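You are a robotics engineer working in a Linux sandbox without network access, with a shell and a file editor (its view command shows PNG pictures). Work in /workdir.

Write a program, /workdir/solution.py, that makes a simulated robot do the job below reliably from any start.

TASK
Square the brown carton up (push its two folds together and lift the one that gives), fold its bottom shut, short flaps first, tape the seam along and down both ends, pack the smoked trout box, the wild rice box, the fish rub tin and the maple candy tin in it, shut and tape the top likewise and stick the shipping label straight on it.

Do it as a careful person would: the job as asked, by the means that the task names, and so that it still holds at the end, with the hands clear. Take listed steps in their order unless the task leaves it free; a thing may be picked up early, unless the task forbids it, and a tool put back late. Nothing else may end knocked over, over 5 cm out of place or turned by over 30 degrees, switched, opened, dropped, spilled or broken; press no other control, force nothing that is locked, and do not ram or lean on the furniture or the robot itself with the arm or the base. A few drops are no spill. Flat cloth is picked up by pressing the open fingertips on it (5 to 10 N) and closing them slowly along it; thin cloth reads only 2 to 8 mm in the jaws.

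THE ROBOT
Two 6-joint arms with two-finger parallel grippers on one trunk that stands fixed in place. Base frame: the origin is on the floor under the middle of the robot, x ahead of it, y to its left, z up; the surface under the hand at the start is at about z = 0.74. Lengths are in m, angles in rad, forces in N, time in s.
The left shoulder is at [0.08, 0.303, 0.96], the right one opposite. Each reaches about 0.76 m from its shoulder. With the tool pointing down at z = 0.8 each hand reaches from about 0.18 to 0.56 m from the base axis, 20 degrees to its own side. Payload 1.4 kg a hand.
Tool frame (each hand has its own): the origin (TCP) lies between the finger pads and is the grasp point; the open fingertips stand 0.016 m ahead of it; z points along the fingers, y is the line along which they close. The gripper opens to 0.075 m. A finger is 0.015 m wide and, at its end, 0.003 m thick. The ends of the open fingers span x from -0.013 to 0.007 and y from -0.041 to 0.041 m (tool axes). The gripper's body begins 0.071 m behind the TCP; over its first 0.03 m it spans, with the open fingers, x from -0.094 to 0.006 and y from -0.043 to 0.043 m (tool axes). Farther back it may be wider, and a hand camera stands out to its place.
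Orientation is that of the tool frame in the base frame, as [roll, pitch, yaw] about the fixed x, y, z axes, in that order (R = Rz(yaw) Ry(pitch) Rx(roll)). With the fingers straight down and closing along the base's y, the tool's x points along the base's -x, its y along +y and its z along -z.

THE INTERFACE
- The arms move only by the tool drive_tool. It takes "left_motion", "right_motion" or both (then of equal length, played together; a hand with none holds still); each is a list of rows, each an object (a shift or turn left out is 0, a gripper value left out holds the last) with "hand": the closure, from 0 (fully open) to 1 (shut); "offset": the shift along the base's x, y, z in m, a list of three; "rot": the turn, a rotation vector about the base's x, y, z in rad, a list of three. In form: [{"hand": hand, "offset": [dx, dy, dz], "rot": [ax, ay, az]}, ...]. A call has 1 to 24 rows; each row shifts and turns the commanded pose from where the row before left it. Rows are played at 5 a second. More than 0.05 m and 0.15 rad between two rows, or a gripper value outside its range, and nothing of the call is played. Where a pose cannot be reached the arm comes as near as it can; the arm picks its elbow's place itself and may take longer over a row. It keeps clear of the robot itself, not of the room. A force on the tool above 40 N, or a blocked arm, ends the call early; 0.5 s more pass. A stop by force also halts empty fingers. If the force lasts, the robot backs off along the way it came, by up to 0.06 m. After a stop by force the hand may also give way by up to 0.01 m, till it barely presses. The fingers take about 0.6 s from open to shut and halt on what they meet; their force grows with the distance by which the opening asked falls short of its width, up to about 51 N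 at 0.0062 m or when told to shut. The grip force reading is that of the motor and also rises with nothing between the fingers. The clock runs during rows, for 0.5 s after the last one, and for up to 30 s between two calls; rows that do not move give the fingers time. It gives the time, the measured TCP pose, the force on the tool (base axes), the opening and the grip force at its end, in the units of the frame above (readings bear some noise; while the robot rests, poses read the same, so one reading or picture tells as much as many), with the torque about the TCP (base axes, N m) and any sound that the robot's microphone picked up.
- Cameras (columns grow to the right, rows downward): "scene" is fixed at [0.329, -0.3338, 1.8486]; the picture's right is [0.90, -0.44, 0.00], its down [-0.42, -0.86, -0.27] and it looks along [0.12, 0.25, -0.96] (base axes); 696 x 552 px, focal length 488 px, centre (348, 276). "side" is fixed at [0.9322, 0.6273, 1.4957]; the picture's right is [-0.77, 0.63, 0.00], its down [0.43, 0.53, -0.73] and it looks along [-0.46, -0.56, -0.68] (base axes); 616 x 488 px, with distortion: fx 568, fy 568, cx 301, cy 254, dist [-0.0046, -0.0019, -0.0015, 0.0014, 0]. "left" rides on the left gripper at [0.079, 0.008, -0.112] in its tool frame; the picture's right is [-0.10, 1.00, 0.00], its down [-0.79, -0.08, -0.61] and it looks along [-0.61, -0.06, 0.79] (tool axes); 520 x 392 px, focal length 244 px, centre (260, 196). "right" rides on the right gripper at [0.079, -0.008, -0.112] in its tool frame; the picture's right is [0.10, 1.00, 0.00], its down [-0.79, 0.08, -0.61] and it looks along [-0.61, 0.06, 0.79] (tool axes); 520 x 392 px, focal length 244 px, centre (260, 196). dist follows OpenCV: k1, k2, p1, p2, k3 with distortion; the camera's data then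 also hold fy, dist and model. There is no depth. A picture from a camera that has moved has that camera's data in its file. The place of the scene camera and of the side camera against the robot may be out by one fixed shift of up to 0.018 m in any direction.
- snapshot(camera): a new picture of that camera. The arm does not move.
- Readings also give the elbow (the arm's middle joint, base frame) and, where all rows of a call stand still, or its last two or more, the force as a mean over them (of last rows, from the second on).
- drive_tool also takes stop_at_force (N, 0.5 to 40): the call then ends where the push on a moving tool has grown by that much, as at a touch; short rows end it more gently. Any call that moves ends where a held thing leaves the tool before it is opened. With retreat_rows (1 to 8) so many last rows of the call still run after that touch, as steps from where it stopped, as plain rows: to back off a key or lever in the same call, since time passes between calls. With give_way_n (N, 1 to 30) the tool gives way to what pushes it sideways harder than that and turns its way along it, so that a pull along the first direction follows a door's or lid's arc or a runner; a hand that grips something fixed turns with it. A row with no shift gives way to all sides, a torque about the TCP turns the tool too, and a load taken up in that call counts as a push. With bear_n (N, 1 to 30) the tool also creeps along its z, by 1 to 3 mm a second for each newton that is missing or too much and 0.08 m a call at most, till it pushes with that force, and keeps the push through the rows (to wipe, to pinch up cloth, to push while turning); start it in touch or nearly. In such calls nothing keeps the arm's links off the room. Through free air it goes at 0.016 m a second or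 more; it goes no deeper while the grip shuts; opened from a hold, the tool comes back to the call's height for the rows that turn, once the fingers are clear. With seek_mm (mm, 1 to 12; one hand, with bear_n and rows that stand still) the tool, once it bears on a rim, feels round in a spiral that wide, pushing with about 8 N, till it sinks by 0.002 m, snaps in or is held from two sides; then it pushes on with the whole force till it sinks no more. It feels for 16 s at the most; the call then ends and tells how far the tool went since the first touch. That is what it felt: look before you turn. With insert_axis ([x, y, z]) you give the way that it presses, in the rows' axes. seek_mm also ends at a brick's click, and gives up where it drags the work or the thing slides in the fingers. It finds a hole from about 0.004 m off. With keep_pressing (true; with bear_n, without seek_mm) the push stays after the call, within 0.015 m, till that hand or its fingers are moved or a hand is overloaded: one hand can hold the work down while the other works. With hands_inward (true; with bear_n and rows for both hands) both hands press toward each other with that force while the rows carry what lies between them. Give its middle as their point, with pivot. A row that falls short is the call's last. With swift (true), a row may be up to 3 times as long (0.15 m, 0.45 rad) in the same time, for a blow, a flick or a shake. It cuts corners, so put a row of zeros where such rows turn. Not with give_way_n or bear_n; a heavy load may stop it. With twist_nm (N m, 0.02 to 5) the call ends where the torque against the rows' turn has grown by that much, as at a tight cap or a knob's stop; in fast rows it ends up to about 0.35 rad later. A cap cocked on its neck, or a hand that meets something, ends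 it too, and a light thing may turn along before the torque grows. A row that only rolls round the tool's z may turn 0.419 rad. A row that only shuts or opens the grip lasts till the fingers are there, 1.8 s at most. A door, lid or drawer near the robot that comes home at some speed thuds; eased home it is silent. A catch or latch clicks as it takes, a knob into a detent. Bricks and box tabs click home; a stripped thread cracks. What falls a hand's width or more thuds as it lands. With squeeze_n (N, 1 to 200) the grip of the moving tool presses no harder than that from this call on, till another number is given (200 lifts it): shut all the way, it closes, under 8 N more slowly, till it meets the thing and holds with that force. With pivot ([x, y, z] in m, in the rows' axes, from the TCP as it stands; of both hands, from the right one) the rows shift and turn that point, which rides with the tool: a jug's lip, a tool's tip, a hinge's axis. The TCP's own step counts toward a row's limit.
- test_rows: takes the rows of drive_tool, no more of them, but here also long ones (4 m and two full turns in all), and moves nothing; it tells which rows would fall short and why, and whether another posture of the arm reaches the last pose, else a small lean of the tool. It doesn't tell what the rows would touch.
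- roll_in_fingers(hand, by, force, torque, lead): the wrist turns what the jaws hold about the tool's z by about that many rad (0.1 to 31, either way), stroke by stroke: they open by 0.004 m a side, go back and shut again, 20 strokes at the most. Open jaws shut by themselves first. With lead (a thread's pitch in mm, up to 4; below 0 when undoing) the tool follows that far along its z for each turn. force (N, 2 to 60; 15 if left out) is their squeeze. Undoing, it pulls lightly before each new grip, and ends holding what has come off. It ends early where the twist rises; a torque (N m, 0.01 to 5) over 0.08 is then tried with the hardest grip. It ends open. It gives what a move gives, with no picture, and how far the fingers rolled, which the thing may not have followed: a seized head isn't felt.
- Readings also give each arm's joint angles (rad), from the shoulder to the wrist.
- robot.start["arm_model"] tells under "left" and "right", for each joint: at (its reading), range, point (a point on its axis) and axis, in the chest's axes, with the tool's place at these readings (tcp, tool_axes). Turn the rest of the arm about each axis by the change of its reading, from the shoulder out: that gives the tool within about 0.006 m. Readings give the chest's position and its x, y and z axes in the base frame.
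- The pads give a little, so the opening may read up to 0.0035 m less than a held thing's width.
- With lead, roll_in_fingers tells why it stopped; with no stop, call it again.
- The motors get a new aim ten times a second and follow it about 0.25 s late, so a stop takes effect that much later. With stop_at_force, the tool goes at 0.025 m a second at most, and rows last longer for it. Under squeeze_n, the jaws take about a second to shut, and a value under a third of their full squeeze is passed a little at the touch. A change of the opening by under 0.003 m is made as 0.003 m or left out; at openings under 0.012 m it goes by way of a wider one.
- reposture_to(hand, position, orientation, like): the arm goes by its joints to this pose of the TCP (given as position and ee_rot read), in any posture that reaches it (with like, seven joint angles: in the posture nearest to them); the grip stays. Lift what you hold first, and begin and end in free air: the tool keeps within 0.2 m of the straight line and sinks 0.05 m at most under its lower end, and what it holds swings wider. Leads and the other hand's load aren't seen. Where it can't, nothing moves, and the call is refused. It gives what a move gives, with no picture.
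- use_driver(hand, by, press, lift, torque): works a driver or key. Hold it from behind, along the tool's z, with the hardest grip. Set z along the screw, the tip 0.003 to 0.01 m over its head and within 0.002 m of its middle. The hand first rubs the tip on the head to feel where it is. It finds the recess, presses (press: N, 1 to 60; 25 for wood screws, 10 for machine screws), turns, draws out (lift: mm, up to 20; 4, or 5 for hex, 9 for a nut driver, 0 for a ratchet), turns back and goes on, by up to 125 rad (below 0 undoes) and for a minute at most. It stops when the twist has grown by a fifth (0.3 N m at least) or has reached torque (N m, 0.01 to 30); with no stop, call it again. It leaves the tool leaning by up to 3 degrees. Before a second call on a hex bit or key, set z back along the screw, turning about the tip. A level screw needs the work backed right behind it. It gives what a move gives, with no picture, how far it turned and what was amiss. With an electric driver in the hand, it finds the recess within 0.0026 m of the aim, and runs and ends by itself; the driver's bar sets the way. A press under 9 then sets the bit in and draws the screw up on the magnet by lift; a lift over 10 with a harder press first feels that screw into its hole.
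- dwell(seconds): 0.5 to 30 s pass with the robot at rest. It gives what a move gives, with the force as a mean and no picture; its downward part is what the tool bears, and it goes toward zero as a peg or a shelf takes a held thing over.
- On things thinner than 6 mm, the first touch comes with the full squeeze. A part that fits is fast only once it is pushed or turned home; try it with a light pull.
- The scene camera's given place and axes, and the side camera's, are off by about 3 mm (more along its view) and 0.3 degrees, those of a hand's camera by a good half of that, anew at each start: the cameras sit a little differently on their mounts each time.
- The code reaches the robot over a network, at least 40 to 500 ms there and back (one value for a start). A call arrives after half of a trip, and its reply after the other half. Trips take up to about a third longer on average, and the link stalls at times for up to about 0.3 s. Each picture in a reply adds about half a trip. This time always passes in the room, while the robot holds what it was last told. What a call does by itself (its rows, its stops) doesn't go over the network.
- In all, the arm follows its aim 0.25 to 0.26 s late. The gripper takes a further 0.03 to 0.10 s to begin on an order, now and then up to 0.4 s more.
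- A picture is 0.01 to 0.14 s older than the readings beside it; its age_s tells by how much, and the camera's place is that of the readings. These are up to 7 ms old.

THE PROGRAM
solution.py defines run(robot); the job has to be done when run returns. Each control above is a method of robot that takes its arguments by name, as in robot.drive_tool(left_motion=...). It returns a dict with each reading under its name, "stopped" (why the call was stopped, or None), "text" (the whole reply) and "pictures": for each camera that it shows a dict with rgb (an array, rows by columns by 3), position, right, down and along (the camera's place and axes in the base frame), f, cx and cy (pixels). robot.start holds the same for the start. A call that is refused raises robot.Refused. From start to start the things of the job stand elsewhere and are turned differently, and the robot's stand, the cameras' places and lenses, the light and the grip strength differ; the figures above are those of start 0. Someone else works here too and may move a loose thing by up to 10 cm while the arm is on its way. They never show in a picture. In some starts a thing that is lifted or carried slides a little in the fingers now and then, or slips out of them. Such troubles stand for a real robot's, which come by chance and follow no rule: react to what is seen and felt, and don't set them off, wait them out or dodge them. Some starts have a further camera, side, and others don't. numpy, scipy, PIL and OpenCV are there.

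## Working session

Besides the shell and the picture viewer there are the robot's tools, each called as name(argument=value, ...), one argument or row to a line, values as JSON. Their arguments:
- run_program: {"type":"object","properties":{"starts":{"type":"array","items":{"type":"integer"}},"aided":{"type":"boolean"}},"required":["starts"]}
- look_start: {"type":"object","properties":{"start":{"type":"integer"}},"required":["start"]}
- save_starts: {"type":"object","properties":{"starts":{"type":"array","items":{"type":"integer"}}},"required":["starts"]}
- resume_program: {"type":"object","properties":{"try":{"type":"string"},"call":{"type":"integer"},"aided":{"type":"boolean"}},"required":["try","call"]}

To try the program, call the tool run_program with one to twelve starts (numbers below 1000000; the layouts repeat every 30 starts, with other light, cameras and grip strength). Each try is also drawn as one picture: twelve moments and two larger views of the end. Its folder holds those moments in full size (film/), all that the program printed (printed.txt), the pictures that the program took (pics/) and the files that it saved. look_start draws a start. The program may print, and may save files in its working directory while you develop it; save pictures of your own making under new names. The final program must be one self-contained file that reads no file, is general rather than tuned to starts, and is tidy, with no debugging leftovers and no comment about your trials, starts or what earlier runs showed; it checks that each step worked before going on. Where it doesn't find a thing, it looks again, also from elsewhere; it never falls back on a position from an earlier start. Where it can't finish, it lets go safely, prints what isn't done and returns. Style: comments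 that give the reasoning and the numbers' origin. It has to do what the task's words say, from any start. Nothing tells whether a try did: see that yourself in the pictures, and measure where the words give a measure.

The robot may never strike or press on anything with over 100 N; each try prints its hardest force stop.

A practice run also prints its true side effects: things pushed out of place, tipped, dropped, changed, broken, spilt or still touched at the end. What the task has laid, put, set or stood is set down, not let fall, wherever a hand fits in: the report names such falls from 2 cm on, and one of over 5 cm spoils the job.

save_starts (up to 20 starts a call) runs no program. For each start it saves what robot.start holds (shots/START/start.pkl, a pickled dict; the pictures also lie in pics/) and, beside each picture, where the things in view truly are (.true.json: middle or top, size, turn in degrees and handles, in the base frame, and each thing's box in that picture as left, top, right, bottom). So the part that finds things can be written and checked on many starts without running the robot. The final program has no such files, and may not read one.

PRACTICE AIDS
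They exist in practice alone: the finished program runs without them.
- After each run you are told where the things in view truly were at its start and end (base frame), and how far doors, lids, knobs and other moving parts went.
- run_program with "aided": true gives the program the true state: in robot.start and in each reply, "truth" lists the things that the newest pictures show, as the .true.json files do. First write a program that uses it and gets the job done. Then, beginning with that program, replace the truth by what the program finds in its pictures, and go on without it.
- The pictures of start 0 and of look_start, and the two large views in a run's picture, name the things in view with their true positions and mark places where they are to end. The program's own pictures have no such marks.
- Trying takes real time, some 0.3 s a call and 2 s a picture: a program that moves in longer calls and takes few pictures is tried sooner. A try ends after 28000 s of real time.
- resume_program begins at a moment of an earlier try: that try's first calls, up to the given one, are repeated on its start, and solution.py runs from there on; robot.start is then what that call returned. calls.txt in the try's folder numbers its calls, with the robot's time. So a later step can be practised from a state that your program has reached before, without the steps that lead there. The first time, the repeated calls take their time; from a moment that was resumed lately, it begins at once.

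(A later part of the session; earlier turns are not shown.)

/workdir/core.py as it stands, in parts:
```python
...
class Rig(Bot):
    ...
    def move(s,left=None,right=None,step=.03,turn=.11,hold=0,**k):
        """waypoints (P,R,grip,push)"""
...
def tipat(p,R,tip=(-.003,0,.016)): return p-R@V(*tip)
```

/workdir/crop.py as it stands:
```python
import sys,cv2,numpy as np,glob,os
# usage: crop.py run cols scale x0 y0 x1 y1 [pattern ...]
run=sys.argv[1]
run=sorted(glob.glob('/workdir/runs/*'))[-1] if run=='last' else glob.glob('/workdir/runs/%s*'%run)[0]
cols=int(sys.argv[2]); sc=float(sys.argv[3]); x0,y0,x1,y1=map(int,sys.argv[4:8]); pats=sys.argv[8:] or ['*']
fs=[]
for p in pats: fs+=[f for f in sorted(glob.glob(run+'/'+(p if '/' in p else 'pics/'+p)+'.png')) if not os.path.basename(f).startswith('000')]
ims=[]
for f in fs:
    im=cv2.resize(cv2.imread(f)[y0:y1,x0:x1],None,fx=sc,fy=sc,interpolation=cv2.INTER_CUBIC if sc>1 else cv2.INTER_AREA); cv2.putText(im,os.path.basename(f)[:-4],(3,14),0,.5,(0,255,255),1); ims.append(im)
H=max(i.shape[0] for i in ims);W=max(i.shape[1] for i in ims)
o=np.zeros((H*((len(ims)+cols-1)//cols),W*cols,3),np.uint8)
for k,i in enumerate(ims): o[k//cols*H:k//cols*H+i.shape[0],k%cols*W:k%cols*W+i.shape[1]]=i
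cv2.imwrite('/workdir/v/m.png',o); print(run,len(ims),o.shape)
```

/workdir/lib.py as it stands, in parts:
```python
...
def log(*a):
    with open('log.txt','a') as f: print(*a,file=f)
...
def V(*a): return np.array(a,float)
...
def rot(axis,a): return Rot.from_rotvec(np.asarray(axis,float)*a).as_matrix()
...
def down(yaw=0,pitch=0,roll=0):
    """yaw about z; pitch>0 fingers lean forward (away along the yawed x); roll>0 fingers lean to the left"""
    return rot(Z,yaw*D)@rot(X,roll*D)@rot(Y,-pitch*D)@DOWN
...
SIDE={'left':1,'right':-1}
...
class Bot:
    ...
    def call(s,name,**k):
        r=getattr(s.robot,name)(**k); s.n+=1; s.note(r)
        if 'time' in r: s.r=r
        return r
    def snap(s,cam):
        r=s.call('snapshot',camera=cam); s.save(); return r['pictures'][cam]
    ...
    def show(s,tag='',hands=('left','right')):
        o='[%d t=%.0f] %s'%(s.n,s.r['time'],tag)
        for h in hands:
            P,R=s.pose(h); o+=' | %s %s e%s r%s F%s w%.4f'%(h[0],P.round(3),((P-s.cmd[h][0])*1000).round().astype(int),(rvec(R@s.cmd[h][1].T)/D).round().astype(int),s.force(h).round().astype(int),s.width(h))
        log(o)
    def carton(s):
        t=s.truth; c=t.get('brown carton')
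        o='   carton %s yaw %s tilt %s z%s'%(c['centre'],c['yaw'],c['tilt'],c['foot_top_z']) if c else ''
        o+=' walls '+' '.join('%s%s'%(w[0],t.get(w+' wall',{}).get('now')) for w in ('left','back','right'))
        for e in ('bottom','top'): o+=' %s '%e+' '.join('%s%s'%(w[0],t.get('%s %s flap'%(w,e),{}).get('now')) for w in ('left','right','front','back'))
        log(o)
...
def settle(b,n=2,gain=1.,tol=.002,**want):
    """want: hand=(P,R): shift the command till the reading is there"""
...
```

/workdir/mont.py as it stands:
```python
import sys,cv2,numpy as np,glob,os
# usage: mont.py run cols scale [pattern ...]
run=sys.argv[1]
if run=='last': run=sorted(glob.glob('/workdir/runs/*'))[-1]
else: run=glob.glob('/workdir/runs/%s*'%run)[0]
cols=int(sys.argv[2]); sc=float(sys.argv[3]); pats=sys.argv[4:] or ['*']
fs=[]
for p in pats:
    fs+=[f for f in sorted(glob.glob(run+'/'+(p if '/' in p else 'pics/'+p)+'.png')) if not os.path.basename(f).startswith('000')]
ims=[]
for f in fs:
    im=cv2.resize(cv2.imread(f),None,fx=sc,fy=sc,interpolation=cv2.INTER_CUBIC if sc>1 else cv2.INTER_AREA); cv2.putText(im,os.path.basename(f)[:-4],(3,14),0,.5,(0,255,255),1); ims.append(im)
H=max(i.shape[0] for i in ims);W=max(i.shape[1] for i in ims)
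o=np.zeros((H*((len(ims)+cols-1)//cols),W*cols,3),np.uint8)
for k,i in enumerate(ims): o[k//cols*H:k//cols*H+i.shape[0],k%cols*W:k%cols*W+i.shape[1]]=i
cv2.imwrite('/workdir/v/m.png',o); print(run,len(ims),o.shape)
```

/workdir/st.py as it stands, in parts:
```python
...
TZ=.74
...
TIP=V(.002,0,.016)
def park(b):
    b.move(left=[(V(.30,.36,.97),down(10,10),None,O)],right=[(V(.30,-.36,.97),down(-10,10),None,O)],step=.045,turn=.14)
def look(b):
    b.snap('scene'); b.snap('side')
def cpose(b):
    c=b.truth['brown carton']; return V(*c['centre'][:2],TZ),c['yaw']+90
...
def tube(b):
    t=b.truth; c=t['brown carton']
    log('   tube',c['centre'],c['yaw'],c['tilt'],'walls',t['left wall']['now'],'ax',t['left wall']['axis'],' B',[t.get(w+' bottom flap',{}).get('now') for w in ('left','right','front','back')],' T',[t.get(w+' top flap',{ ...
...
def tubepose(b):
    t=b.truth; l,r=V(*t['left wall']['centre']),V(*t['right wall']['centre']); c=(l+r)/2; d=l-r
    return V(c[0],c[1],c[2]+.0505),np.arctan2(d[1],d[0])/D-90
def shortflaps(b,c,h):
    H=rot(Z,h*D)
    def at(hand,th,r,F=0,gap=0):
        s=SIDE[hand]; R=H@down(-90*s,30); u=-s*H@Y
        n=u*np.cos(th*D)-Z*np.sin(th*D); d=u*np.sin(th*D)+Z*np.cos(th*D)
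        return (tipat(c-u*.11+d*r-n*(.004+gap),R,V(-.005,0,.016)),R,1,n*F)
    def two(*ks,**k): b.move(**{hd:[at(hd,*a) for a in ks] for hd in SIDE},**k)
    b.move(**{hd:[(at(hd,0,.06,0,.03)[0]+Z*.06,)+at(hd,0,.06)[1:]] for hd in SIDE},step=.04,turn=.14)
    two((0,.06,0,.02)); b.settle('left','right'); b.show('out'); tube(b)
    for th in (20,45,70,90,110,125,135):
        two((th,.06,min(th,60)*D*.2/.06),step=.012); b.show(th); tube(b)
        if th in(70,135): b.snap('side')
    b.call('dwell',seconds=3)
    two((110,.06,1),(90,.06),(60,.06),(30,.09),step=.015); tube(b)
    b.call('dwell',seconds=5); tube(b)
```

resume_program(
  try="022_start0",
  call=41,
  aided=true,
)

```text
start 0: the program ran to its end; ended at 102 s after 19 calls; force stops 0; side effects: post carton right bottom is still touched; post carton front bottom is still touched; post carton left bottom is still touched; picture: runs/023_start0/film.png
truly, at the start (base frame, m): brown carton middle [0.484, 0.089, 0.742], turned -100.0 degrees; smoked trout box middle [0.32, 0.256, 0.754], turned 103.0 degrees; brown carton inside top [0.441, 0.097, 0.823], turned -100.0 degrees; wild rice box middle [0.38, 0.427, 0.758], turned 137.0 degrees; fish rub tin middle [0.491, 0.428, 0.759], turned 173.0 degrees; maple candy tin middle [0.535, 0.306, 0.759], turned -6.0 degrees; shipping label middle [0.385, -0.496, 0.815], turned -65.0 degrees; brown carton back bottom flap middle [0.366, -0.052, 0.751], turned to 0.0 degrees (shut 90.0, open 0.0); brown carton back wall middle [0.456, -0.068, 0.751], turned to 178.0 degrees (shut 90.0, open 0.0); brown carton front bottom flap middle [0.395, 0.105, 0.742], turned to 0.0 degrees (shut 90.0, open 0.0); brown carton left bottom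 flap middle [0.404, 0.134, 0.748], turned to 0.0 degrees (shut 90.0, open 0.0); brown carton left wall middle [0.49, 0.119, 0.748], turned to 2.0 degrees (shut 90.0, open 0.0); brown carton back top flap middle [0.546, -0.084, 0.751], turned to 0.0 degrees (shut 90.0, open 0.0); brown carton front top flap middle [0.574, 0.073, 0.742], turned to 0.0 degrees (shut 90.0, open 0.0); brown carton left top flap middle [0.576, 0.104, 0.748], turned to 0.0 degrees (shut 90.0, open 0.0); blue tape gun middle [0.51, -0.295, 0.769], turned -8.0 degrees
truly, at the end (base frame, m): brown carton middle [0.343, 0.052, 0.939], turned -54.0 degrees; smoked trout box middle [0.32, 0.256, 0.754], turned 103.0 degrees; brown carton inside top [0.414, 0.105, 0.971], turned -54.0 degrees; wild rice box middle [0.38, 0.427, 0.758], turned 137.0 degrees; fish rub tin middle [0.491, 0.428, 0.759], turned 173.0 degrees; maple candy tin middle [0.535, 0.306, 0.759], turned -6.0 degrees; shipping label middle [0.385, -0.496, 0.815], turned -65.0 degrees; brown carton left bottom flap middle [0.36, 0.116, 1.018], turned to 2.3 degrees (shut 90.0, open 0.0); brown carton right bottom flap middle [0.49, -0.06, 1.026], turned to 7.3 degrees (shut 90.0, open 0.0); brown carton back bottom flap middle [0.5, -0.007, 1.023], turned to -5.6 degrees (shut 90.0, open 0.0); brown carton right wall middle [0.479, -0.075, 0.941], turned to 26.5 degrees (shut 90.0, open 0.0); brown carton front bottom flap middle [0.338, 0.053, 1.028], turned to -25.8 degrees (shut 90.0, open 0.0); brown carton back wall middle [0.487, -0.021, 0.933], turned to 153.5 degrees (shut 90.0, open 0.0); brown carton left wall middle [0.352, 0.107, 0.932], turned to 26.5 degrees (shut 90.0, open 0.0); brown carton right top flap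 middle [0.47, -0.086, 0.855], turned to -0.0 degrees (shut 90.0, open 0.0); brown carton back top flap middle [0.479, -0.031, 0.843], turned to -1.4 degrees (shut 90.0, open 0.0)
truly, parts that move: brown carton back bottom flap turns from 90 (shut) to 0 (open) degrees: 0 at the start, -16.8 to 5.3 on the way, -5.6 at the end; brown carton back wall turns from 90 (shut) to 0 (open) degrees: 178 at the start, 45 to 178 on the way, 153.5 at the end; brown carton front bottom flap turns from 90 (shut) to 0 (open) degrees: 0 at the start, -27.2 to 0.1 on the way, -25.8 at the end; brown carton left bottom flap turns from 90 (shut) to 0 (open) degrees: 0 at the start, 0 to 12.6 on the way, 2.3 at the end; brown carton left wall turns from 90 (shut) to 0 (open) degrees: 2 at the start, 2 to 135 on the way, 26.5 at the end; brown carton back top flap turns from 90 (shut) to 0 (open) degrees: 0 at the start, -1.4 to 3.9 on the way, -1.4 at the end; brown carton front top flap turns from 90 (shut) to 0 (open) degrees: 0 at the start, -7.7 to 4.8 on the way, -7.1 at the end; brown carton left top flap turns from 90 (shut) to 0 (open) degrees: 0 at the start, 0 to 0 on the way, 0 at the end
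```

```bash
cd /workdir; ./last 200; python3 mont.py last 4 .6 '*side'
```

```text
/workdir/runs/023_start0
  !! ik right -0.36473469835078465
  !ik right (np.float64(-0.24200000000003216), 7) [ 0.1711  0.9252 -1.3226  1.5228  0.5471 -1.3718]
   tube [0.338, 0.057, 0.871] -89.0 90 walls 78.7 ax [0.0, 0.0, 1.0]  B [0.0, -0.0, -0.0, -0.3]  T [0.0, -0.0, 1.0, 1.1]
[0.4185 0.0435 0.9215] 1.2844435218007817
  !! ik left -0.039574910325906654
  !! ik right -0.355477399651964
  !ik right (np.float64(-0.2420000000001432), 2) [ 0.1696  0.9011 -1.3226  1.5228  0.5071 -1.3777]
[46 t=77] out | l [0.415 0.19  0.994] e[0 1 1] r[0 0 0] F[4 0 2] w0.0000 | r [ 0.422 -0.102  0.991] e[ 0  1 -1] r[0 0 0] F[6 1 3] w0.0000
   tube [0.338, 0.057, 0.871] -89.0 90 walls 78.7 ax [0.0, 0.0, 1.0]  B [0.0, -0.0, -0.0, -0.3]  T [0.0, -0.0, 1.0, 1.1]
[47 t=79] 20 | l [0.416 0.152 0.99 ] e[0 3 0] r[1 0 0] F[-3  3 -2] w0.0000 | r [ 0.418 -0.064  0.989] e[-3 -2 -2] r[-1  1  0] F[-5 -4 -2] w0.0000
   tube [0.339, 0.054, 0.871] -68.0 90 walls 60.8 ax [0.0, 0.0, 1.0]  B [7.3, 7.7, -1.5, -1.8]  T [0.0, -0.0, 1.0, 1.1]
[48 t=80] 45 | l [0.417 0.129 0.985] e[0 3 7] r[ 0 -1  0] F[0 4 6] w0.0000 | r [ 0.423 -0.042  0.983] e[ 3 -3  5] r[ 0 -1 -1] F[-1 -4  3] w0.0000
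   tube [0.36, 0.063, 0.871] -58.0 90 walls 38.4 ax [0.0, 0.0, 1.0]  B [7.9, 7.8, -4.8, -4.7]  T [0.0, -0.0, 1.0, 1.1]
[49 t=82] 70 | l [0.419 0.115 0.955] e[ 2  4 -2] r[0 0 0] F[2 2 3] w0.0000 | r [ 0.43  -0.028  0.975] e[10 -4 18] r[ 1 -3 -1] F[-1 -5  8] w0.0000
   tube [0.365, 0.071, 0.871] -54.0 90 walls 24.5 ax [0.0, 0.0, 1.0]  B [10.0, 5.9, -9.1, -4.4]  T [0.0, -0.0, -3.5, 1.1]
[51 t=84] 90 | l [0.42  0.114 0.937] e[3 8 0] r[1 0 1] F[-1  4  3] w0.0000 | r [ 0.434 -0.022  0.964] e[14 -3 27] r[ 2 -4 -1] F[ 4 -3 14] w0.0000
   tube [0.368, 0.077, 0.871] -53.0 89 walls 19.4 ax [-0.01, -0.01, 1.0]  B [12.6, 6.6, -14.2, -5.5]  T [0.0, -0.0, -7.7, 1.1]
[52 t=85] 110 | l [0.421 0.116 0.92 ] e[4 8 4] r[ 1 -1  1] F[0 0 6] w0.0000 | r [ 0.433 -0.022  0.943] e[13 -1 27] r[ 2 -4  0] F[-2 -2 11] w0.0000
   tube [0.367, 0.077, 0.871] -52.0 89 walls 14.5 ax [-0.01, -0.01, 1.0]  B [11.8, 8.1, -21.2, -7.4]  T [0.0, -0.0, -6.7, 1.1]
[53 t=86] 125 | l [0.423 0.122 0.908] e[6 7 7] r[ 0 -1  1] F[4 0 6] w0.0000 | r [ 0.434 -0.025  0.934] e[14  3 32] r[ 3 -5  0] F[ 1  0 13] w0.0000
   tube [0.367, 0.078, 0.871] -52.0 89 walls 13.6 ax [-0.01, -0.01, 1.0]  B [11.6, 7.5, -25.4, -6.8]  T [0.0, -0.0, -7.5, 1.1]
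[54 t=87] 135 | l [0.417 0.131 0.894] e[ 1 11  1] r[1 0 1] F[1 0 3] w0.0000 | r [ 0.434 -0.027  0.932] e[13  7 38] r[ 4 -5  0] F[ 0  0 13] w0.0000
   tube [0.365, 0.076, 0.871] -51.0 89 walls 11.2 ax [-0.01, -0.01, 1.0]  B [7.3, 7.0, -27.1, -6.5]  T [0.0, -0.0, -7.1, 1.1]
   tube [0.343, 0.053, 0.94] -54.0 99 walls 26.1 ax [0.1, 0.12, 0.99]  B [2.3, 7.4, -25.8, -5.7]  T [0.0, -0.0, -7.1, -1.4]
   tube [0.343, 0.053, 0.939] -54.0 99 walls 26.5 ax [0.1, 0.12, 0.99]  B [2.3, 7.4, -25.8, -5.6]  T [0.0, -0.0, -7.1, -1.4]
/workdir/runs/023_start0 4 (293, 1480, 3)
```

View /workdir/v/m.png

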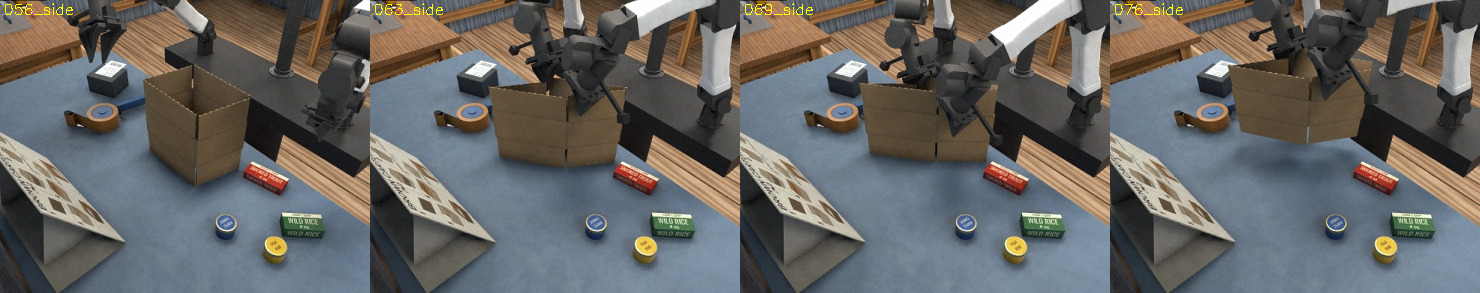

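```bash
cd /workdir; cat > solution.py <<'EOF'
import sys; sys.path.insert(0,'/workdir')
from st import *
def run(robot):
  try:
    b=Rig(robot); park(b); look(b)
    for g,R,N in ((1,down(0,8),5),(0,down(0,0),6),(1,down(0,30),5),(1,down(0,8,-30),5),(.5,down(0,0),3)):
        o,h=cpose(b); p=o+hv(h-90)*.06+Z*.011
        b.move(left=[(tipat(p+Z*.04,R),R,g,O),(tipat(p,R),R,g,O),(None,None,g,-Z*N)],step=.03); b.show('press',['left']); b.carton()
        b.move(left=[(tipat(p-X*.04,R),R,g,-Z*N)],step=.008); b.show('drag',['left']); b.carton()
        b.move(left=[(tipat(p,R),R,g,-Z*N)],step=.008); b.show('back',['left']); b.carton()
        if g<1:
            R2=rot(Z,20*D)@R; b.move(left=[(None,R2)],turn=.06); b.show('turn',['left']); b.carton(); b.move(left=[(None,R)],turn=.06)
        b.move(left=[(tipat(p+Z*.04,R),R,g,O)])
    R=down(0,8); p=V(.30,-.22,TZ)
    for N in (0,15):
        z=Z*(.01 if N==0 else 0)
        b.move(right=[(tipat(p+Z*.08,R),R,1,O),(tipat(p+z,R),R,1,O),(None,None,1,-Z*N)]); b.show('table',['right'])
        for d in (.03,.06,.03,0,-.02):
            b.move(right=[(tipat(p+z+Y*d,R),R,1,-Z*N)],step=.008); b.show(d,['right'])
        b.move(right=[(tipat(p+Z*.08,R),R,1,O)])
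  except Exception:
    import traceback; log(traceback.format_exc()[-400:])
EOF
```

```text
(no output)
```

run_program(
  starts=[0],
  aided=true,
)

```text
start 0: the program ran to its end; ended at 79 s after 41 calls; force stops 0; side effects: none; picture: runs/024_start0/film.png
truly, at the start (base frame, m): brown carton middle [0.484, 0.089, 0.742], turned -100.0 degrees; smoked trout box middle [0.32, 0.256, 0.754], turned 103.0 degrees; brown carton inside top [0.441, 0.097, 0.823], turned -100.0 degrees; wild rice box middle [0.38, 0.427, 0.758], turned 137.0 degrees; fish rub tin middle [0.491, 0.428, 0.759], turned 173.0 degrees; maple candy tin middle [0.535, 0.306, 0.759], turned -6.0 degrees; shipping label middle [0.385, -0.496, 0.815], turned -65.0 degrees; brown carton back bottom flap middle [0.366, -0.052, 0.751], turned to 0.0 degrees (shut 90.0, open 0.0); brown carton back wall middle [0.456, -0.068, 0.751], turned to 178.0 degrees (shut 90.0, open 0.0); brown carton front bottom flap middle [0.395, 0.105, 0.742], turned to 0.0 degrees (shut 90.0, open 0.0); brown carton left bottom flap middle [0.404, 0.134, 0.748], turned to 0.0 degrees (shut 90.0, open 0.0); brown carton left wall middle [0.49, 0.119, 0.748], turned to 2.0 degrees (shut 90.0, open 0.0); brown carton back top flap middle [0.546, -0.084, 0.751], turned to 0.0 degrees (shut 90.0, open 0.0); brown carton front top flap middle [0.574, 0.073, 0.742], turned to 0.0 degrees (shut 90.0, open 0.0); brown carton left top flap middle [0.576, 0.104, 0.748], turned to 0.0 degrees (shut 90.0, open 0.0); blue tape gun middle [0.51, -0.295, 0.769], turned -8.0 degrees
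truly, at the end (base frame, m): brown carton middle [0.432, 0.08, 0.742], turned -112.0 degrees; smoked trout box middle [0.302, 0.261, 0.754], turned 90.0 degrees; brown carton inside top [0.391, 0.097, 0.823], turned -112.0 degrees; wild rice box middle [0.38, 0.427, 0.758], turned 137.0 degrees; fish rub tin middle [0.491, 0.428, 0.759], turned 173.0 degrees; maple candy tin middle [0.535, 0.306, 0.759], turned -6.0 degrees; shipping label middle [0.385, -0.496, 0.815], turned -65.0 degrees; brown carton back wall middle [0.371, -0.068, 0.751], turned to 178.0 degrees (shut 90.0, open 0.0); brown carton left wall middle [0.443, 0.108, 0.748], turned to 2.0 degrees (shut 90.0, open 0.0); brown carton front top flap middle [0.516, 0.045, 0.742], turned to 0.1 degrees (shut 90.0, open 0.0); brown carton front bottom flap middle [0.347, 0.114, 0.742], turned to 0.2 degrees (shut 90.0, open 0.0); brown carton left top flap middle [0.524, 0.075, 0.748], turned to 0.0 degrees (shut 90.0, open 0.0); brown carton back top flap middle [0.456, -0.103, 0.751], turned to 0.0 degrees (shut 90.0, open 0.0); brown carton right wall middle [0.36, -0.096, 0.745], turned to 2.0 degrees (shut 90.0, open 0.0); brown carton left bottom flap middle [0.362, 0.141, 0.748], turned to 0.0 degrees (shut 90.0, open 0.0); brown carton back bottom flap middle [0.287, -0.034, 0.751], turned to 0.0 degrees (shut 90.0, open 0.0)
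truly, parts that move: brown carton back bottom flap turns from 90 (shut) to 0 (open) degrees: 0 at the start, 0 to 0 on the way, 0 at the end; brown carton back wall turns from 90 (shut) to 0 (open) degrees: 178 at the start, 178 to 178 on the way, 178 at the end; brown carton front bottom flap turns from 90 (shut) to 0 (open) degrees: 0 at the start, 0 to 0.2 on the way, 0.2 at the end; brown carton left bottom flap turns from 90 (shut) to 0 (open) degrees: 0 at the start, 0 to 0 on the way, 0 at the end; brown carton left wall turns from 90 (shut) to 0 (open) degrees: 2 at the start, 2 to 2 on the way, 2 at the end; brown carton back top flap turns from 90 (shut) to 0 (open) degrees: 0 at the start, 0 to 0 on the way, 0 at the end; brown carton front top flap turns from 90 (shut) to 0 (open) degrees: 0 at the start, 0 to 0.1 on the way, 0.1 at the end; brown carton left top flap turns from 90 (shut) to 0 (open) degrees: 0 at the start, 0 to 0 on the way, 0 at the end
```

```bash
cd /workdir; ./last 200 | sed 's/ z\[.*//'
```

```text
/workdir/runs/024_start0
[4 t=8] press | l [0.47  0.03  0.769] e[2 0 2] r[0 0 0] F[0 0 7] w0.0000
   carton [0.484, 0.089, 0.742] yaw -100.0 tilt 0
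[5 t=10] drag | l [0.452 0.027 0.769] e[23 -3  3] r[-1 -5  1] F[ 8 -2  4] w0.0000
   carton [0.47, 0.087, 0.742] yaw -100.0 tilt 0
[6 t=12] back | l [0.457 0.029 0.769] e[-11  -1   3] r[ 0  3 -1] F[-8  4  6] w0.0000
   carton [0.47, 0.087, 0.742] yaw -100.0 tilt 0
[8 t=15] press | l [0.457 0.026 0.77 ] e[ 0 -1  3] r[0 0 0] F[-2  0  8] w0.0745
   carton [0.47, 0.087, 0.742] yaw -100.0 tilt 0
[9 t=17] drag | l [0.442 0.024 0.77 ] e[25 -4  3] r[-1 -5  0] F[ 7 -2  5] w0.0745
   carton [0.461, 0.086, 0.742] yaw -101.0 tilt 0
[10 t=19] back | l [0.448 0.026 0.769] e[-9 -2  2] r[1 1 0] F[-9  3  6] w0.0745
   carton [0.461, 0.086, 0.742] yaw -101.0 tilt 0
[11 t=21] turn | l [0.46  0.029 0.77 ] e[3 1 3] r[ 0 -1  0] F[ 6 -3  9] w0.0745
   carton [0.461, 0.086, 0.742] yaw -101.0 tilt 0
[14 t=27] press | l [0.439 0.028 0.766] e[0 1 2] r[0 0 0] F[-4  3  7] w0.0000
   carton [0.461, 0.086, 0.742] yaw -101.0 tilt 0
[15 t=29] drag | l [0.412 0.027 0.766] e[13 -1  3] r[-1 -2  1] F[ 3 -2  2] w0.0000
   carton [0.444, 0.082, 0.742] yaw -107.0 tilt 0
[16 t=31] back | l [0.428 0.026 0.766] e[-11  -1   3] r[ 1  2 -1] F[-5  2  9] w0.0000
   carton [0.458, 0.079, 0.742] yaw -108.0 tilt 0
[18 t=36] press | l [0.433 0.029 0.764] e[-2 -1  0] r[0 0 0] F[0 0 4] w0.0000
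   carton [0.458, 0.079, 0.742] yaw -108.0 tilt 0
[19 t=38] drag | l [0.41  0.03  0.764] e[16  0  0] r[ 0 -3  1] F[ 4 -1  2] w0.0000
   carton [0.439, 0.08, 0.742] yaw -108.0 tilt 0
[20 t=39] back | l [0.416 0.032 0.764] e[-19   2   0] r[ 1  4 -1] F[-6  2  7] w0.0000
   carton [0.439, 0.08, 0.742] yaw -108.0 tilt 0
[22 t=44] press | l [0.419 0.022 0.77 ] e[ 2 -1  3] r[ 0 -1  0] F[0 0 5] w0.0380
   carton [0.439, 0.08, 0.742] yaw -108.0 tilt 0
[23 t=45] drag | l [0.397 0.02  0.77 ] e[20 -3  3] r[-1 -4  0] F[ 5 -2  3] w0.0380
   carton [0.422, 0.077, 0.742] yaw -110.0 tilt 0
[24 t=47] back | l [0.41  0.024 0.77 ] e[-8  1  3] r[1 2 0] F[-8  3  4] w0.0380
   carton [0.43, 0.079, 0.742] yaw -112.0 tilt 0
[25 t=49] turn | l [0.416 0.026 0.77 ] e[-2  4  2] r[1 0 0] F[ 3 -2  5] w0.0380
   carton [0.43, 0.079, 0.742] yaw -112.0 tilt 0
[28 t=56] table | r [ 0.295 -0.22   0.765] e[ 0  1 -1] r[0 0 0] F[0 0 2] w0.0000
[29 t=57] 0.03 | r [ 0.294 -0.191  0.765] e[-1 -1  0] r[0 0 0] F[-1 -1  0] w0.0000
[30 t=59] 0.06 | r [ 0.293 -0.162  0.764] e[-2 -2 -1] r[0 0 0] F[-2 -2  1] w0.0000
[31 t=60] 0.03 | r [ 0.294 -0.19   0.764] e[ 0 -1 -1] r[0 0 0] F[ 2  2 -2] w0.0000
[32 t=62] 0 | r [ 0.295 -0.22   0.764] e[ 0  0 -1] r[0 0 0] F[ 1  2 -1] w0.0000
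[33 t=64] -0.02 | r [ 0.295 -0.24   0.765] e[0 0 0] r[0 0 0] F[ 4  2 -2] w0.0000
[35 t=68] table | r [ 0.293 -0.221  0.755] e[-2 -1  0] r[0 0 0] F[-1  0 15] w0.0000
[36 t=70] 0.03 | r [ 0.292 -0.217  0.756] e[ -3 -27   0] r[-7  0  0] F[ 0 -7 15] w0.0000
[37 t=72] 0.06 | r [ 0.292 -0.214  0.756] e[ -3 -54   0] r[-14  -1   1] F[  1 -11  15] w0.0000
[38 t=73] 0.03 | r [ 0.292 -0.217  0.756] e[ -3 -27   0] r[-8  0  0] F[ 1 -2 17] w0.0000
[39 t=75] 0 | r [ 0.293 -0.221  0.755] e[-2 -1  0] r[0 0 0] F[ 2  2 12] w0.0000
[40 t=76] -0.02 | r [ 0.293 -0.224  0.755] e[-1 16  0] r[4 0 0] F[ 0  6 10] w0.0000
```

```bash
cd /workdir; python3 crop.py 023 2 2.6 190 30 470 310 '056_side' '063_side'; ls runs/023_start0/film
```

```text
/workdir/runs/023_start0 2 (728, 1456, 3)
00_0s.png
01_12s.png
02_17s.png
03_30s.png
04_49s.png
05_54s.png
06_66s.png
07_71s.png
08_77s.png
09_91s.png
10_100s.png
11_102s.png
```

View /workdir/v/m.png

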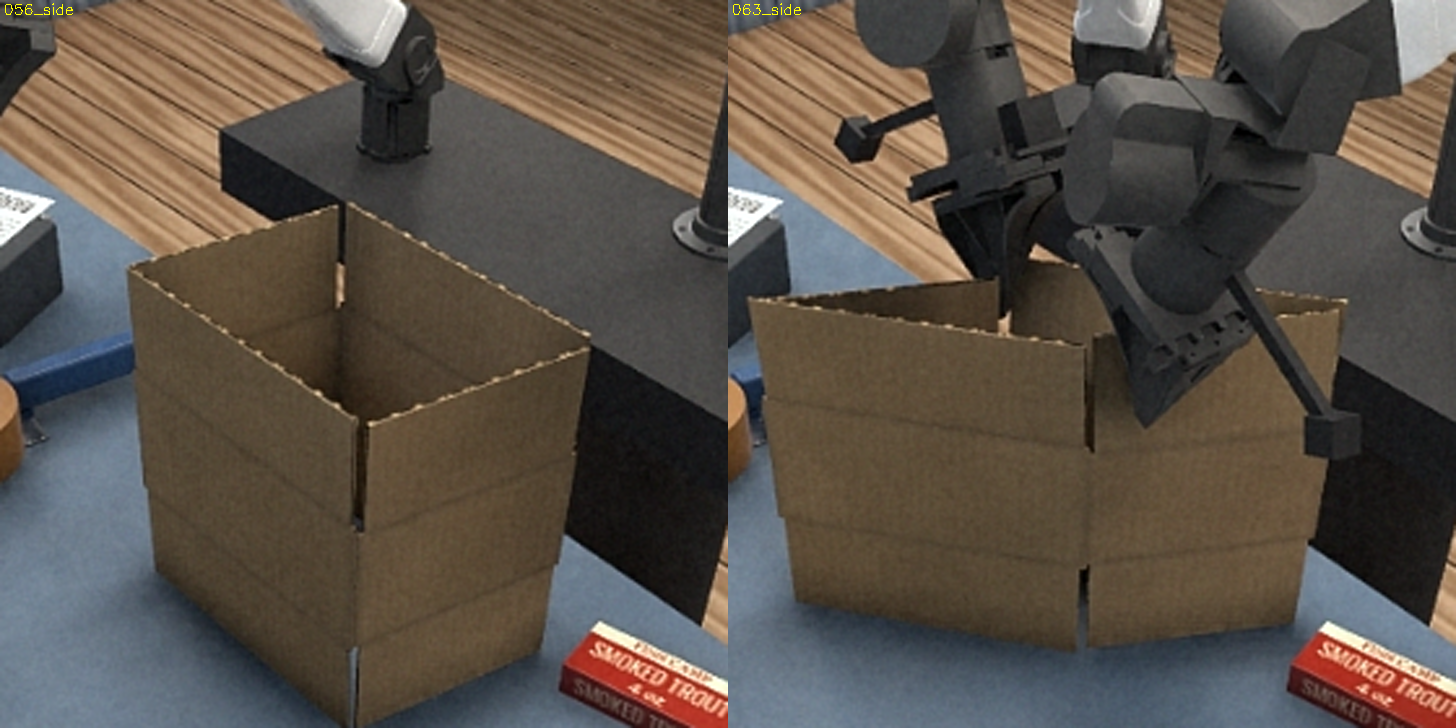

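```bash
cd /workdir
python3 - <<'EOF'
s=open('st.py').read()
a=s.index('def shortflaps')
s=s[:a]+'''def shortflaps(b,c,h):
    H=rot(Z,h*D)
    def at(hand,th,r,F=0,gap=0):
        s=SIDE[hand]; R=H@down(-90*s,np.interp(th,(0,60),(60,30))); u=-s*H@Y
        n=u*np.cos(th*D)-Z*np.sin(th*D); d=u*np.sin(th*D)+Z*np.cos(th*D)
        return (tipat(c-Z*.004-u*.11+d*r-n*(.004+gap),R,V(-.005,0,.016)),R,1,n*F)
    def two(*ks,**k): b.move(**{hd:[at(hd,*a) for a in ks] for hd in SIDE},**k)
    two((0,.06,0,.06),(0,.06,0,.015),step=.04,turn=.14); b.settle('left','right'); b.show('out'); tube(b)
    for th in (5,12,20,45,70,90,110,125,135):
        two((th,.06,min(th,60)*D*.25/.06),step=.012); b.show(th); tube(b)
        if th in(20,70,135): b.snap('side')
        if b.truth['left wall']['now']<65: return
    b.call('dwell',seconds=3); tube(b)
    two((110,.06,1),(90,.06),(60,.06),(30,.09),step=.015); tube(b)
    b.call('dwell',seconds=5); tube(b)
'''
open('st.py','w').write(s)
EOF
cat > solution.py <<'EOF'
import sys; sys.path.insert(0,'/workdir')
from st import *
def run(robot):
  try:
    b=Rig(robot,'/workdir/runs/022_start0/state_041.pkl')
    P=b.h['right'].P
    b.move(right=[(P+V(0,-.04,.045),None),(P+V(-.05,-.2,.05),down(90,55))]); look(b); tube(b)
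    c,h=tubepose(b); log(c,h)
    shortflaps(b,c,h); look(b)
  except Exception:
    import traceback; log(traceback.format_exc()[-400:])
EOF
```

```text
(no output)
```

resume_program(
  try="022_start0",
  call=41,
  aided=true,
)

```text
start 0: the program ran to its end; ended at 83 s after 12 calls; force stops 0; side effects: post carton left bottom is still touched; post carton right bottom is still touched; picture: runs/025_start0/film.png
truly, at the start (base frame, m): brown carton middle [0.484, 0.089, 0.742], turned -100.0 degrees; smoked trout box middle [0.32, 0.256, 0.754], turned 103.0 degrees; brown carton inside top [0.441, 0.097, 0.823], turned -100.0 degrees; wild rice box middle [0.38, 0.427, 0.758], turned 137.0 degrees; fish rub tin middle [0.491, 0.428, 0.759], turned 173.0 degrees; maple candy tin middle [0.535, 0.306, 0.759], turned -6.0 degrees; shipping label middle [0.385, -0.496, 0.815], turned -65.0 degrees; brown carton back bottom flap middle [0.366, -0.052, 0.751], turned to 0.0 degrees (shut 90.0, open 0.0); brown carton back wall middle [0.456, -0.068, 0.751], turned to 178.0 degrees (shut 90.0, open 0.0); brown carton front bottom flap middle [0.395, 0.105, 0.742], turned to 0.0 degrees (shut 90.0, open 0.0); brown carton left bottom flap middle [0.404, 0.134, 0.748], turned to 0.0 degrees (shut 90.0, open 0.0); brown carton left wall middle [0.49, 0.119, 0.748], turned to 2.0 degrees (shut 90.0, open 0.0); brown carton back top flap middle [0.546, -0.084, 0.751], turned to 0.0 degrees (shut 90.0, open 0.0); brown carton front top flap middle [0.574, 0.073, 0.742], turned to 0.0 degrees (shut 90.0, open 0.0); brown carton left top flap middle [0.576, 0.104, 0.748], turned to 0.0 degrees (shut 90.0, open 0.0); blue tape gun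 middle [0.51, -0.295, 0.769], turned -8.0 degrees
truly, at the end (base frame, m): brown carton middle [0.34, 0.053, 0.871], turned -65.0 degrees; smoked trout box middle [0.32, 0.256, 0.754], turned 103.0 degrees; brown carton inside top [0.414, 0.088, 0.916], turned -65.0 degrees; wild rice box middle [0.38, 0.427, 0.758], turned 137.0 degrees; fish rub tin middle [0.491, 0.428, 0.759], turned 173.0 degrees; maple candy tin middle [0.535, 0.306, 0.759], turned -6.0 degrees; shipping label middle [0.385, -0.496, 0.815], turned -65.0 degrees; brown carton left bottom flap middle [0.374, 0.141, 0.959], turned to 5.4 degrees (shut 90.0, open 0.0); brown carton right bottom flap middle [0.468, -0.054, 0.959], turned to 5.5 degrees (shut 90.0, open 0.0); brown carton left wall middle [0.374, 0.145, 0.871], turned to 57.2 degrees (shut 90.0, open 0.0); brown carton right wall middle [0.468, -0.057, 0.871], turned to 57.2 degrees (shut 90.0, open 0.0); brown carton front bottom flap middle [0.339, 0.053, 0.963], turned to -0.9 degrees (shut 90.0, open 0.0); brown carton back bottom flap middle [0.503, 0.035, 0.963], turned to -1.0 degrees (shut 90.0, open 0.0); brown carton back wall middle [0.502, 0.034, 0.871], turned to 122.8 degrees (shut 90.0, open 0.0); brown carton left top flap middle [0.374, 0.145, 0.784], turned to 0.0 degrees (shut 90.0, open 0.0); brown carton front top flap middle [0.341, 0.054, 0.78], turned to 1.0 degrees (shut 90.0, open 0.0)
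truly, parts that move: brown carton back bottom flap turns from 90 (shut) to 0 (open) degrees: 0 at the start, -1 to 0 on the way, -1 at the end; brown carton back wall turns from 90 (shut) to 0 (open) degrees: 178 at the start, 101.3 to 178 on the way, 122.8 at the end; brown carton front bottom flap turns from 90 (shut) to 0 (open) degrees: 0 at the start, -0.9 to 0 on the way, -0.9 at the end; brown carton left bottom flap turns from 90 (shut) to 0 (open) degrees: 0 at the start, 0 to 5.6 on the way, 5.4 at the end; brown carton left wall turns from 90 (shut) to 0 (open) degrees: 2 at the start, 2 to 78.7 on the way, 57.2 at the end; brown carton back top flap turns from 90 (shut) to 0 (open) degrees: 0 at the start, 0 to 1.1 on the way, 1.1 at the end; brown carton front top flap turns from 90 (shut) to 0 (open) degrees: 0 at the start, 0 to 1 on the way, 1 at the end; brown carton left top flap turns from 90 (shut) to 0 (open) degrees: 0 at the start, 0 to 0 on the way, 0 at the end
```

```bash
cd /workdir; ./last 200; python3 crop.py last 4 1.3 190 0 470 310 '*side'
```

```text
/workdir/runs/025_start0
   tube [0.338, 0.057, 0.871] -89.0 90 walls 78.7 ax [0.0, 0.0, 1.0]  B [0.0, -0.4, -0.0, -0.3]  T [0.0, -0.0, 0.1, 1.1]
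[0.4185 0.043  0.9215] 0.7673083150896929
[47 t=78] out | l [0.416 0.189 0.981] e[0 1 0] r[0 0 0] F[4 1 0] w0.0000 | r [ 0.422 -0.101  0.984] e[2 1 3] r[ 0 -1  0] F[ 3 -2  1] w0.0000
   tube [0.338, 0.057, 0.871] -89.0 90 walls 78.7 ax [0.0, 0.0, 1.0]  B [0.0, -0.4, -0.0, -0.3]  T [0.0, -0.0, 0.1, 1.1]
[48 t=80] 5 | l [0.417 0.17  0.984] e[0 2 1] r[0 0 0] F[3 3 1] w0.0000 | r [ 0.421 -0.083  0.983] e[ 1 -1  1] r[0 0 0] F[-2 -2  0] w0.0000
   tube [0.338, 0.057, 0.871] -88.0 90 walls 78.7 ax [0.0, 0.0, 1.0]  B [3.2, 3.4, -0.0, -0.3]  T [0.0, -0.0, 0.1, 1.1]
[49 t=80] 12 | l [0.416 0.162 0.982] e[-1  2  0] r[0 0 0] F[-2  2 -2] w0.0000 | r [ 0.42  -0.076  0.984] e[-1 -2  1] r[0 0 0] F[-3 -2 -1] w0.0000
   tube [0.338, 0.05, 0.871] -77.0 90 walls 72.0 ax [0.0, 0.0, 1.0]  B [5.6, 5.7, -0.0, -0.3]  T [0.0, -0.0, 0.1, 1.1]
[50 t=82] 20 | l [0.416 0.152 0.983] e[-1  0  2] r[0 0 0] F[-2  3 -2] w0.0000 | r [ 0.418 -0.065  0.984] e[-2  1  2] r[0 0 0] F[-4 -2 -1] w0.0000
   tube [0.34, 0.053, 0.871] -65.0 90 walls 57.3 ax [0.0, 0.0, 1.0]  B [5.5, 5.5, -0.9, -1.0]  T [0.0, -0.0, 0.1, 1.1]
/workdir/runs/025_start0 3 (403, 1456, 3)
```

View /workdir/v/m.png

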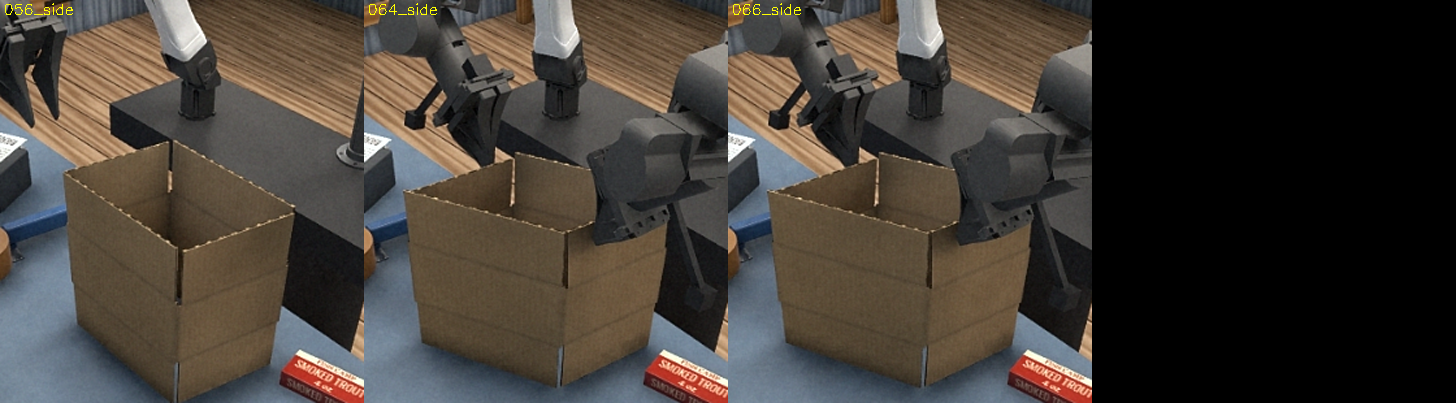

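```bash
cd /workdir; cat > solution.py <<'EOF'
import sys; sys.path.insert(0,'/workdir')
from st import *
def run(robot):
  try:
    b=Rig(robot); park(b); look(b)
    for name,g,R,dx,tip in (('end/flap',1,down(0,5),-.09,TIP),('-x/wall',1,down(90,-30),0,V(-.008,0,.016)),('-x/flap',1,down(90,-30),-.09,V(-.008,0,.016)),('+x/flap',1,down(-90,30),-.09,TIP),('y/flap',1,down(0,5,-35),-.09,TIP)):
        o,h=cpose(b); p=o+hv(h-90)*.08+hv(h)*dx+Z*.012; N=5; u=hv(h-90)
        b.move(left=[(tipat(p+Z*.05,R,tip),R,g,O),(tipat(p,R,tip),R,g,O),(None,None,g,-Z*N)],step=.03); b.show(name,['left']); b.carton()
        b.move(left=[(tipat(p+u*.02,R,tip),R,g,-Z*N)],step=.005); b.show('drag',['left']); b.carton()
        b.move(left=[(tipat(p-u*.02,R,tip),R,g,-Z*N)],step=.005); b.show('back',['left']); b.carton()
        b.move(left=[(tipat(p,R,tip),R,g,-Z*N),(None,None,g,O),(tipat(p+Z*.05,R,tip),R,g,O)])
  except Exception:
    import traceback; log(traceback.format_exc()[-400:])
EOF
```

```text
(no output)
```

run_program(
  starts=[0],
  aided=true,
)

```text
start 0: the program ran to its end; ended at 60 s after 24 calls; force stops 0; side effects: none; picture: runs/026_start0/film.png
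truly, at the start (base frame, m): brown carton middle [0.484, 0.089, 0.742], turned -100.0 degrees; smoked trout box middle [0.32, 0.256, 0.754], turned 103.0 degrees; brown carton inside top [0.441, 0.097, 0.823], turned -100.0 degrees; wild rice box middle [0.38, 0.427, 0.758], turned 137.0 degrees; fish rub tin middle [0.491, 0.428, 0.759], turned 173.0 degrees; maple candy tin middle [0.535, 0.306, 0.759], turned -6.0 degrees; shipping label middle [0.385, -0.496, 0.815], turned -65.0 degrees; brown carton back bottom flap middle [0.366, -0.052, 0.751], turned to 0.0 degrees (shut 90.0, open 0.0); brown carton back wall middle [0.456, -0.068, 0.751], turned to 178.0 degrees (shut 90.0, open 0.0); brown carton front bottom flap middle [0.395, 0.105, 0.742], turned to 0.0 degrees (shut 90.0, open 0.0); brown carton left bottom flap middle [0.404, 0.134, 0.748], turned to 0.0 degrees (shut 90.0, open 0.0); brown carton left wall middle [0.49, 0.119, 0.748], turned to 2.0 degrees (shut 90.0, open 0.0); brown carton back top flap middle [0.546, -0.084, 0.751], turned to 0.0 degrees (shut 90.0, open 0.0); brown carton front top flap middle [0.574, 0.073, 0.742], turned to 0.0 degrees (shut 90.0, open 0.0); brown carton left top flap middle [0.576, 0.104, 0.748], turned to 0.0 degrees (shut 90.0, open 0.0); blue tape gun middle [0.51, -0.295, 0.769], turned -8.0 degrees
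truly, at the end (base frame, m): brown carton middle [0.493, 0.099, 0.742], turned -104.0 degrees; smoked trout box middle [0.32, 0.256, 0.754], turned 103.0 degrees; brown carton inside top [0.449, 0.109, 0.824], turned -104.0 degrees; wild rice box middle [0.38, 0.427, 0.758], turned 137.0 degrees; fish rub tin middle [0.491, 0.428, 0.759], turned 173.0 degrees; maple candy tin middle [0.535, 0.306, 0.759], turned -6.0 degrees; shipping label middle [0.385, -0.496, 0.815], turned -65.0 degrees; brown carton back bottom flap middle [0.366, -0.035, 0.751], turned to 0.5 degrees (shut 90.0, open 0.0); brown carton front bottom flap middle [0.404, 0.12, 0.742], turned to 0.1 degrees (shut 90.0, open 0.0); brown carton left bottom flap middle [0.415, 0.148, 0.748], turned to 0.0 degrees (shut 90.0, open 0.0); brown carton right bottom flap middle [0.363, -0.065, 0.744], turned to -0.1 degrees (shut 90.0, open 0.0); brown carton back wall middle [0.455, -0.057, 0.751], turned to 178.0 degrees (shut 90.0, open 0.0); brown carton left wall middle [0.5, 0.128, 0.748], turned to 2.0 degrees (shut 90.0, open 0.0); brown carton right wall middle [0.448, -0.086, 0.745], turned to 2.0 degrees (shut 90.0, open 0.0); brown carton back top flap middle [0.544, -0.078, 0.751], turned to 0.0 degrees (shut 90.0, open 0.0); brown carton front top flap middle [0.581, 0.077, 0.742], turned to 0.1 degrees (shut 90.0, open 0.0)
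truly, parts that move: brown carton back bottom flap turns from 90 (shut) to 0 (open) degrees: 0 at the start, 0 to 0.5 on the way, 0.5 at the end; brown carton back wall turns from 90 (shut) to 0 (open) degrees: 178 at the start, 178 to 178 on the way, 178 at the end; brown carton front bottom flap turns from 90 (shut) to 0 (open) degrees: 0 at the start, 0 to 0.1 on the way, 0.1 at the end; brown carton left bottom flap turns from 90 (shut) to 0 (open) degrees: 0 at the start, 0 to 0 on the way, 0 at the end; brown carton left wall turns from 90 (shut) to 0 (open) degrees: 2 at the start, 2 to 2 on the way, 2 at the end; brown carton back top flap turns from 90 (shut) to 0 (open) degrees: 0 at the start, 0 to 0 on the way, 0 at the end; brown carton front top flap turns from 90 (shut) to 0 (open) degrees: 0 at the start, 0 to 0.1 on the way, 0.1 at the end; brown carton left top flap turns from 90 (shut) to 0 (open) degrees: 0 at the start, 0 to 0 on the way, 0 at the end
```

```bash
cd /workdir; ./last 200 | sed 's/ tilt.*//'
```

```text
/workdir/runs/026_start0
[4 t=8] end/flap | l [0.383 0.026 0.769] e[1 0 1] r[0 0 0] F[-2  3  6] w0.0000
   carton [0.484, 0.089, 0.742] yaw -100.0
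[5 t=9] drag | l [0.381 0.022 0.769] e[ 2 16  1] r[3 0 0] F[-1  6  6] w0.0000
   carton [0.483, 0.088, 0.742] yaw -100.0
[6 t=12] back | l [0.385 0.031 0.769] e[ -1 -14   1] r[-3  0  0] F[ 2 -4  4] w0.0000
   carton [0.485, 0.09, 0.742] yaw -100.0
[8 t=19] -x/wall | l [0.468 0.016 0.765] e[-3  3 -5] r[1 1 0] F[ 1 -1  4] w0.0000
   carton [0.485, 0.091, 0.742] yaw -100.0
[9 t=20] drag | l [0.468 0.003 0.765] e[ 1  9 -4] r[2 1 1] F[-5  3  5] w0.0000
   carton [0.488, 0.08, 0.742] yaw -101.0
[10 t=23] back | l [0.468 0.028 0.765] e[-6 -4 -5] r[ 0  1 -1] F[ 2 -3  1] w0.0000
   carton [0.486, 0.099, 0.742] yaw -100.0
[12 t=28] -x/flap | l [0.384 0.036 0.764] e[-1  4 -6] r[1 0 0] F[-1  1  7] w0.0000
   carton [0.488, 0.093, 0.742] yaw -101.0
  !! ik left -0.04979835118807063
[13 t=29] drag | l [0.38  0.022 0.764] e[ 0  9 -5] r[ 2 -2 -2] F[-1  4  6] w0.0000
   carton [0.484, 0.085, 0.742] yaw -98.0
  !! ik left -0.03537223133815015
[14 t=32] back | l [0.381 0.051 0.765] e[-7 -2 -5] r[1 1 0] F[ 1 -3  2] w0.0000
   carton [0.488, 0.101, 0.742] yaw -104.0
[17 t=42] +x/flap | l [0.382 0.045 0.766] e[ 0  3 -1] r[1 0 0] F[ 2 -1  7] w0.0000
   carton [0.487, 0.095, 0.742] yaw -102.0
[18 t=44] drag | l [0.382 0.035 0.766] e[ 4 13 -1] r[ 2 -1  1] F[0 4 7] w0.0000
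   carton [0.486, 0.089, 0.742] yaw -101.0
[19 t=46] back | l [0.384 0.054 0.766] e[-3 -8 -1] r[-1  0 -1] F[ 1 -3  2] w0.0000
   carton [0.488, 0.098, 0.742] yaw -103.0
[21 t=53] y/flap | l [0.379 0.051 0.763] e[-4  2 -2] r[1 1 0] F[-2  0  6] w0.0000
   carton [0.488, 0.097, 0.742] yaw -103.0
[22 t=55] drag | l [0.378 0.036 0.763] e[ 0  7 -2] r[1 0 1] F[-3  4  7] w0.0000
   carton [0.487, 0.089, 0.742] yaw -101.0
[23 t=57] back | l [0.382 0.063 0.763] e[-6 -5 -2] r[0 1 0] F[ 2 -3  2] w0.0000
   carton [0.492, 0.104, 0.742] yaw -105.0
```

```bash
cd /workdir; python3 - <<'EOF'
s=open('st.py').read()
s=s.replace("return (tipat(c-Z*.004-u*.11+d*r-n*(.004+gap),R,V(-.005,0,.016)),R,1,n*F)","return (tipat(c-Z*.004-u*(.11+e*.1)-s*e*H@X+d*r-n*(.004+gap),R,V(-.005,0,.016)),R,1,n*F)")
s=s.replace("def shortflaps(b,c,h):","def shortflaps(b,c,h,e=.03):").replace("(0,60),(60,30)","(0,15,70),(65,65,30)").replace("for th in (5,12,20,45,","for th in (3,8,14,20,30,45,").replace("if b.truth['left wall']['now']<65: return","if abs(b.truth['left wall']['now']-90)>22: return")
open('st.py','w').write(s)
EOF
cat > solution.py <<'EOF'
import sys; sys.path.insert(0,'/workdir')
from st import *
def run(robot):
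  try:
    b=Rig(robot,'/workdir/runs/022_start0/state_041.pkl')
    P=b.h['right'].P
    b.move(right=[(P+V(0,-.04,.045),None),(P+V(-.05,-.2,.05),down(90,55))]); look(b); tube(b)
    c,h=tubepose(b); log(c,h)
    shortflaps(b,c,h); look(b)
  except Exception:
    import traceback; log(traceback.format_exc()[-400:])
EOF
```

```text
(no output)
```

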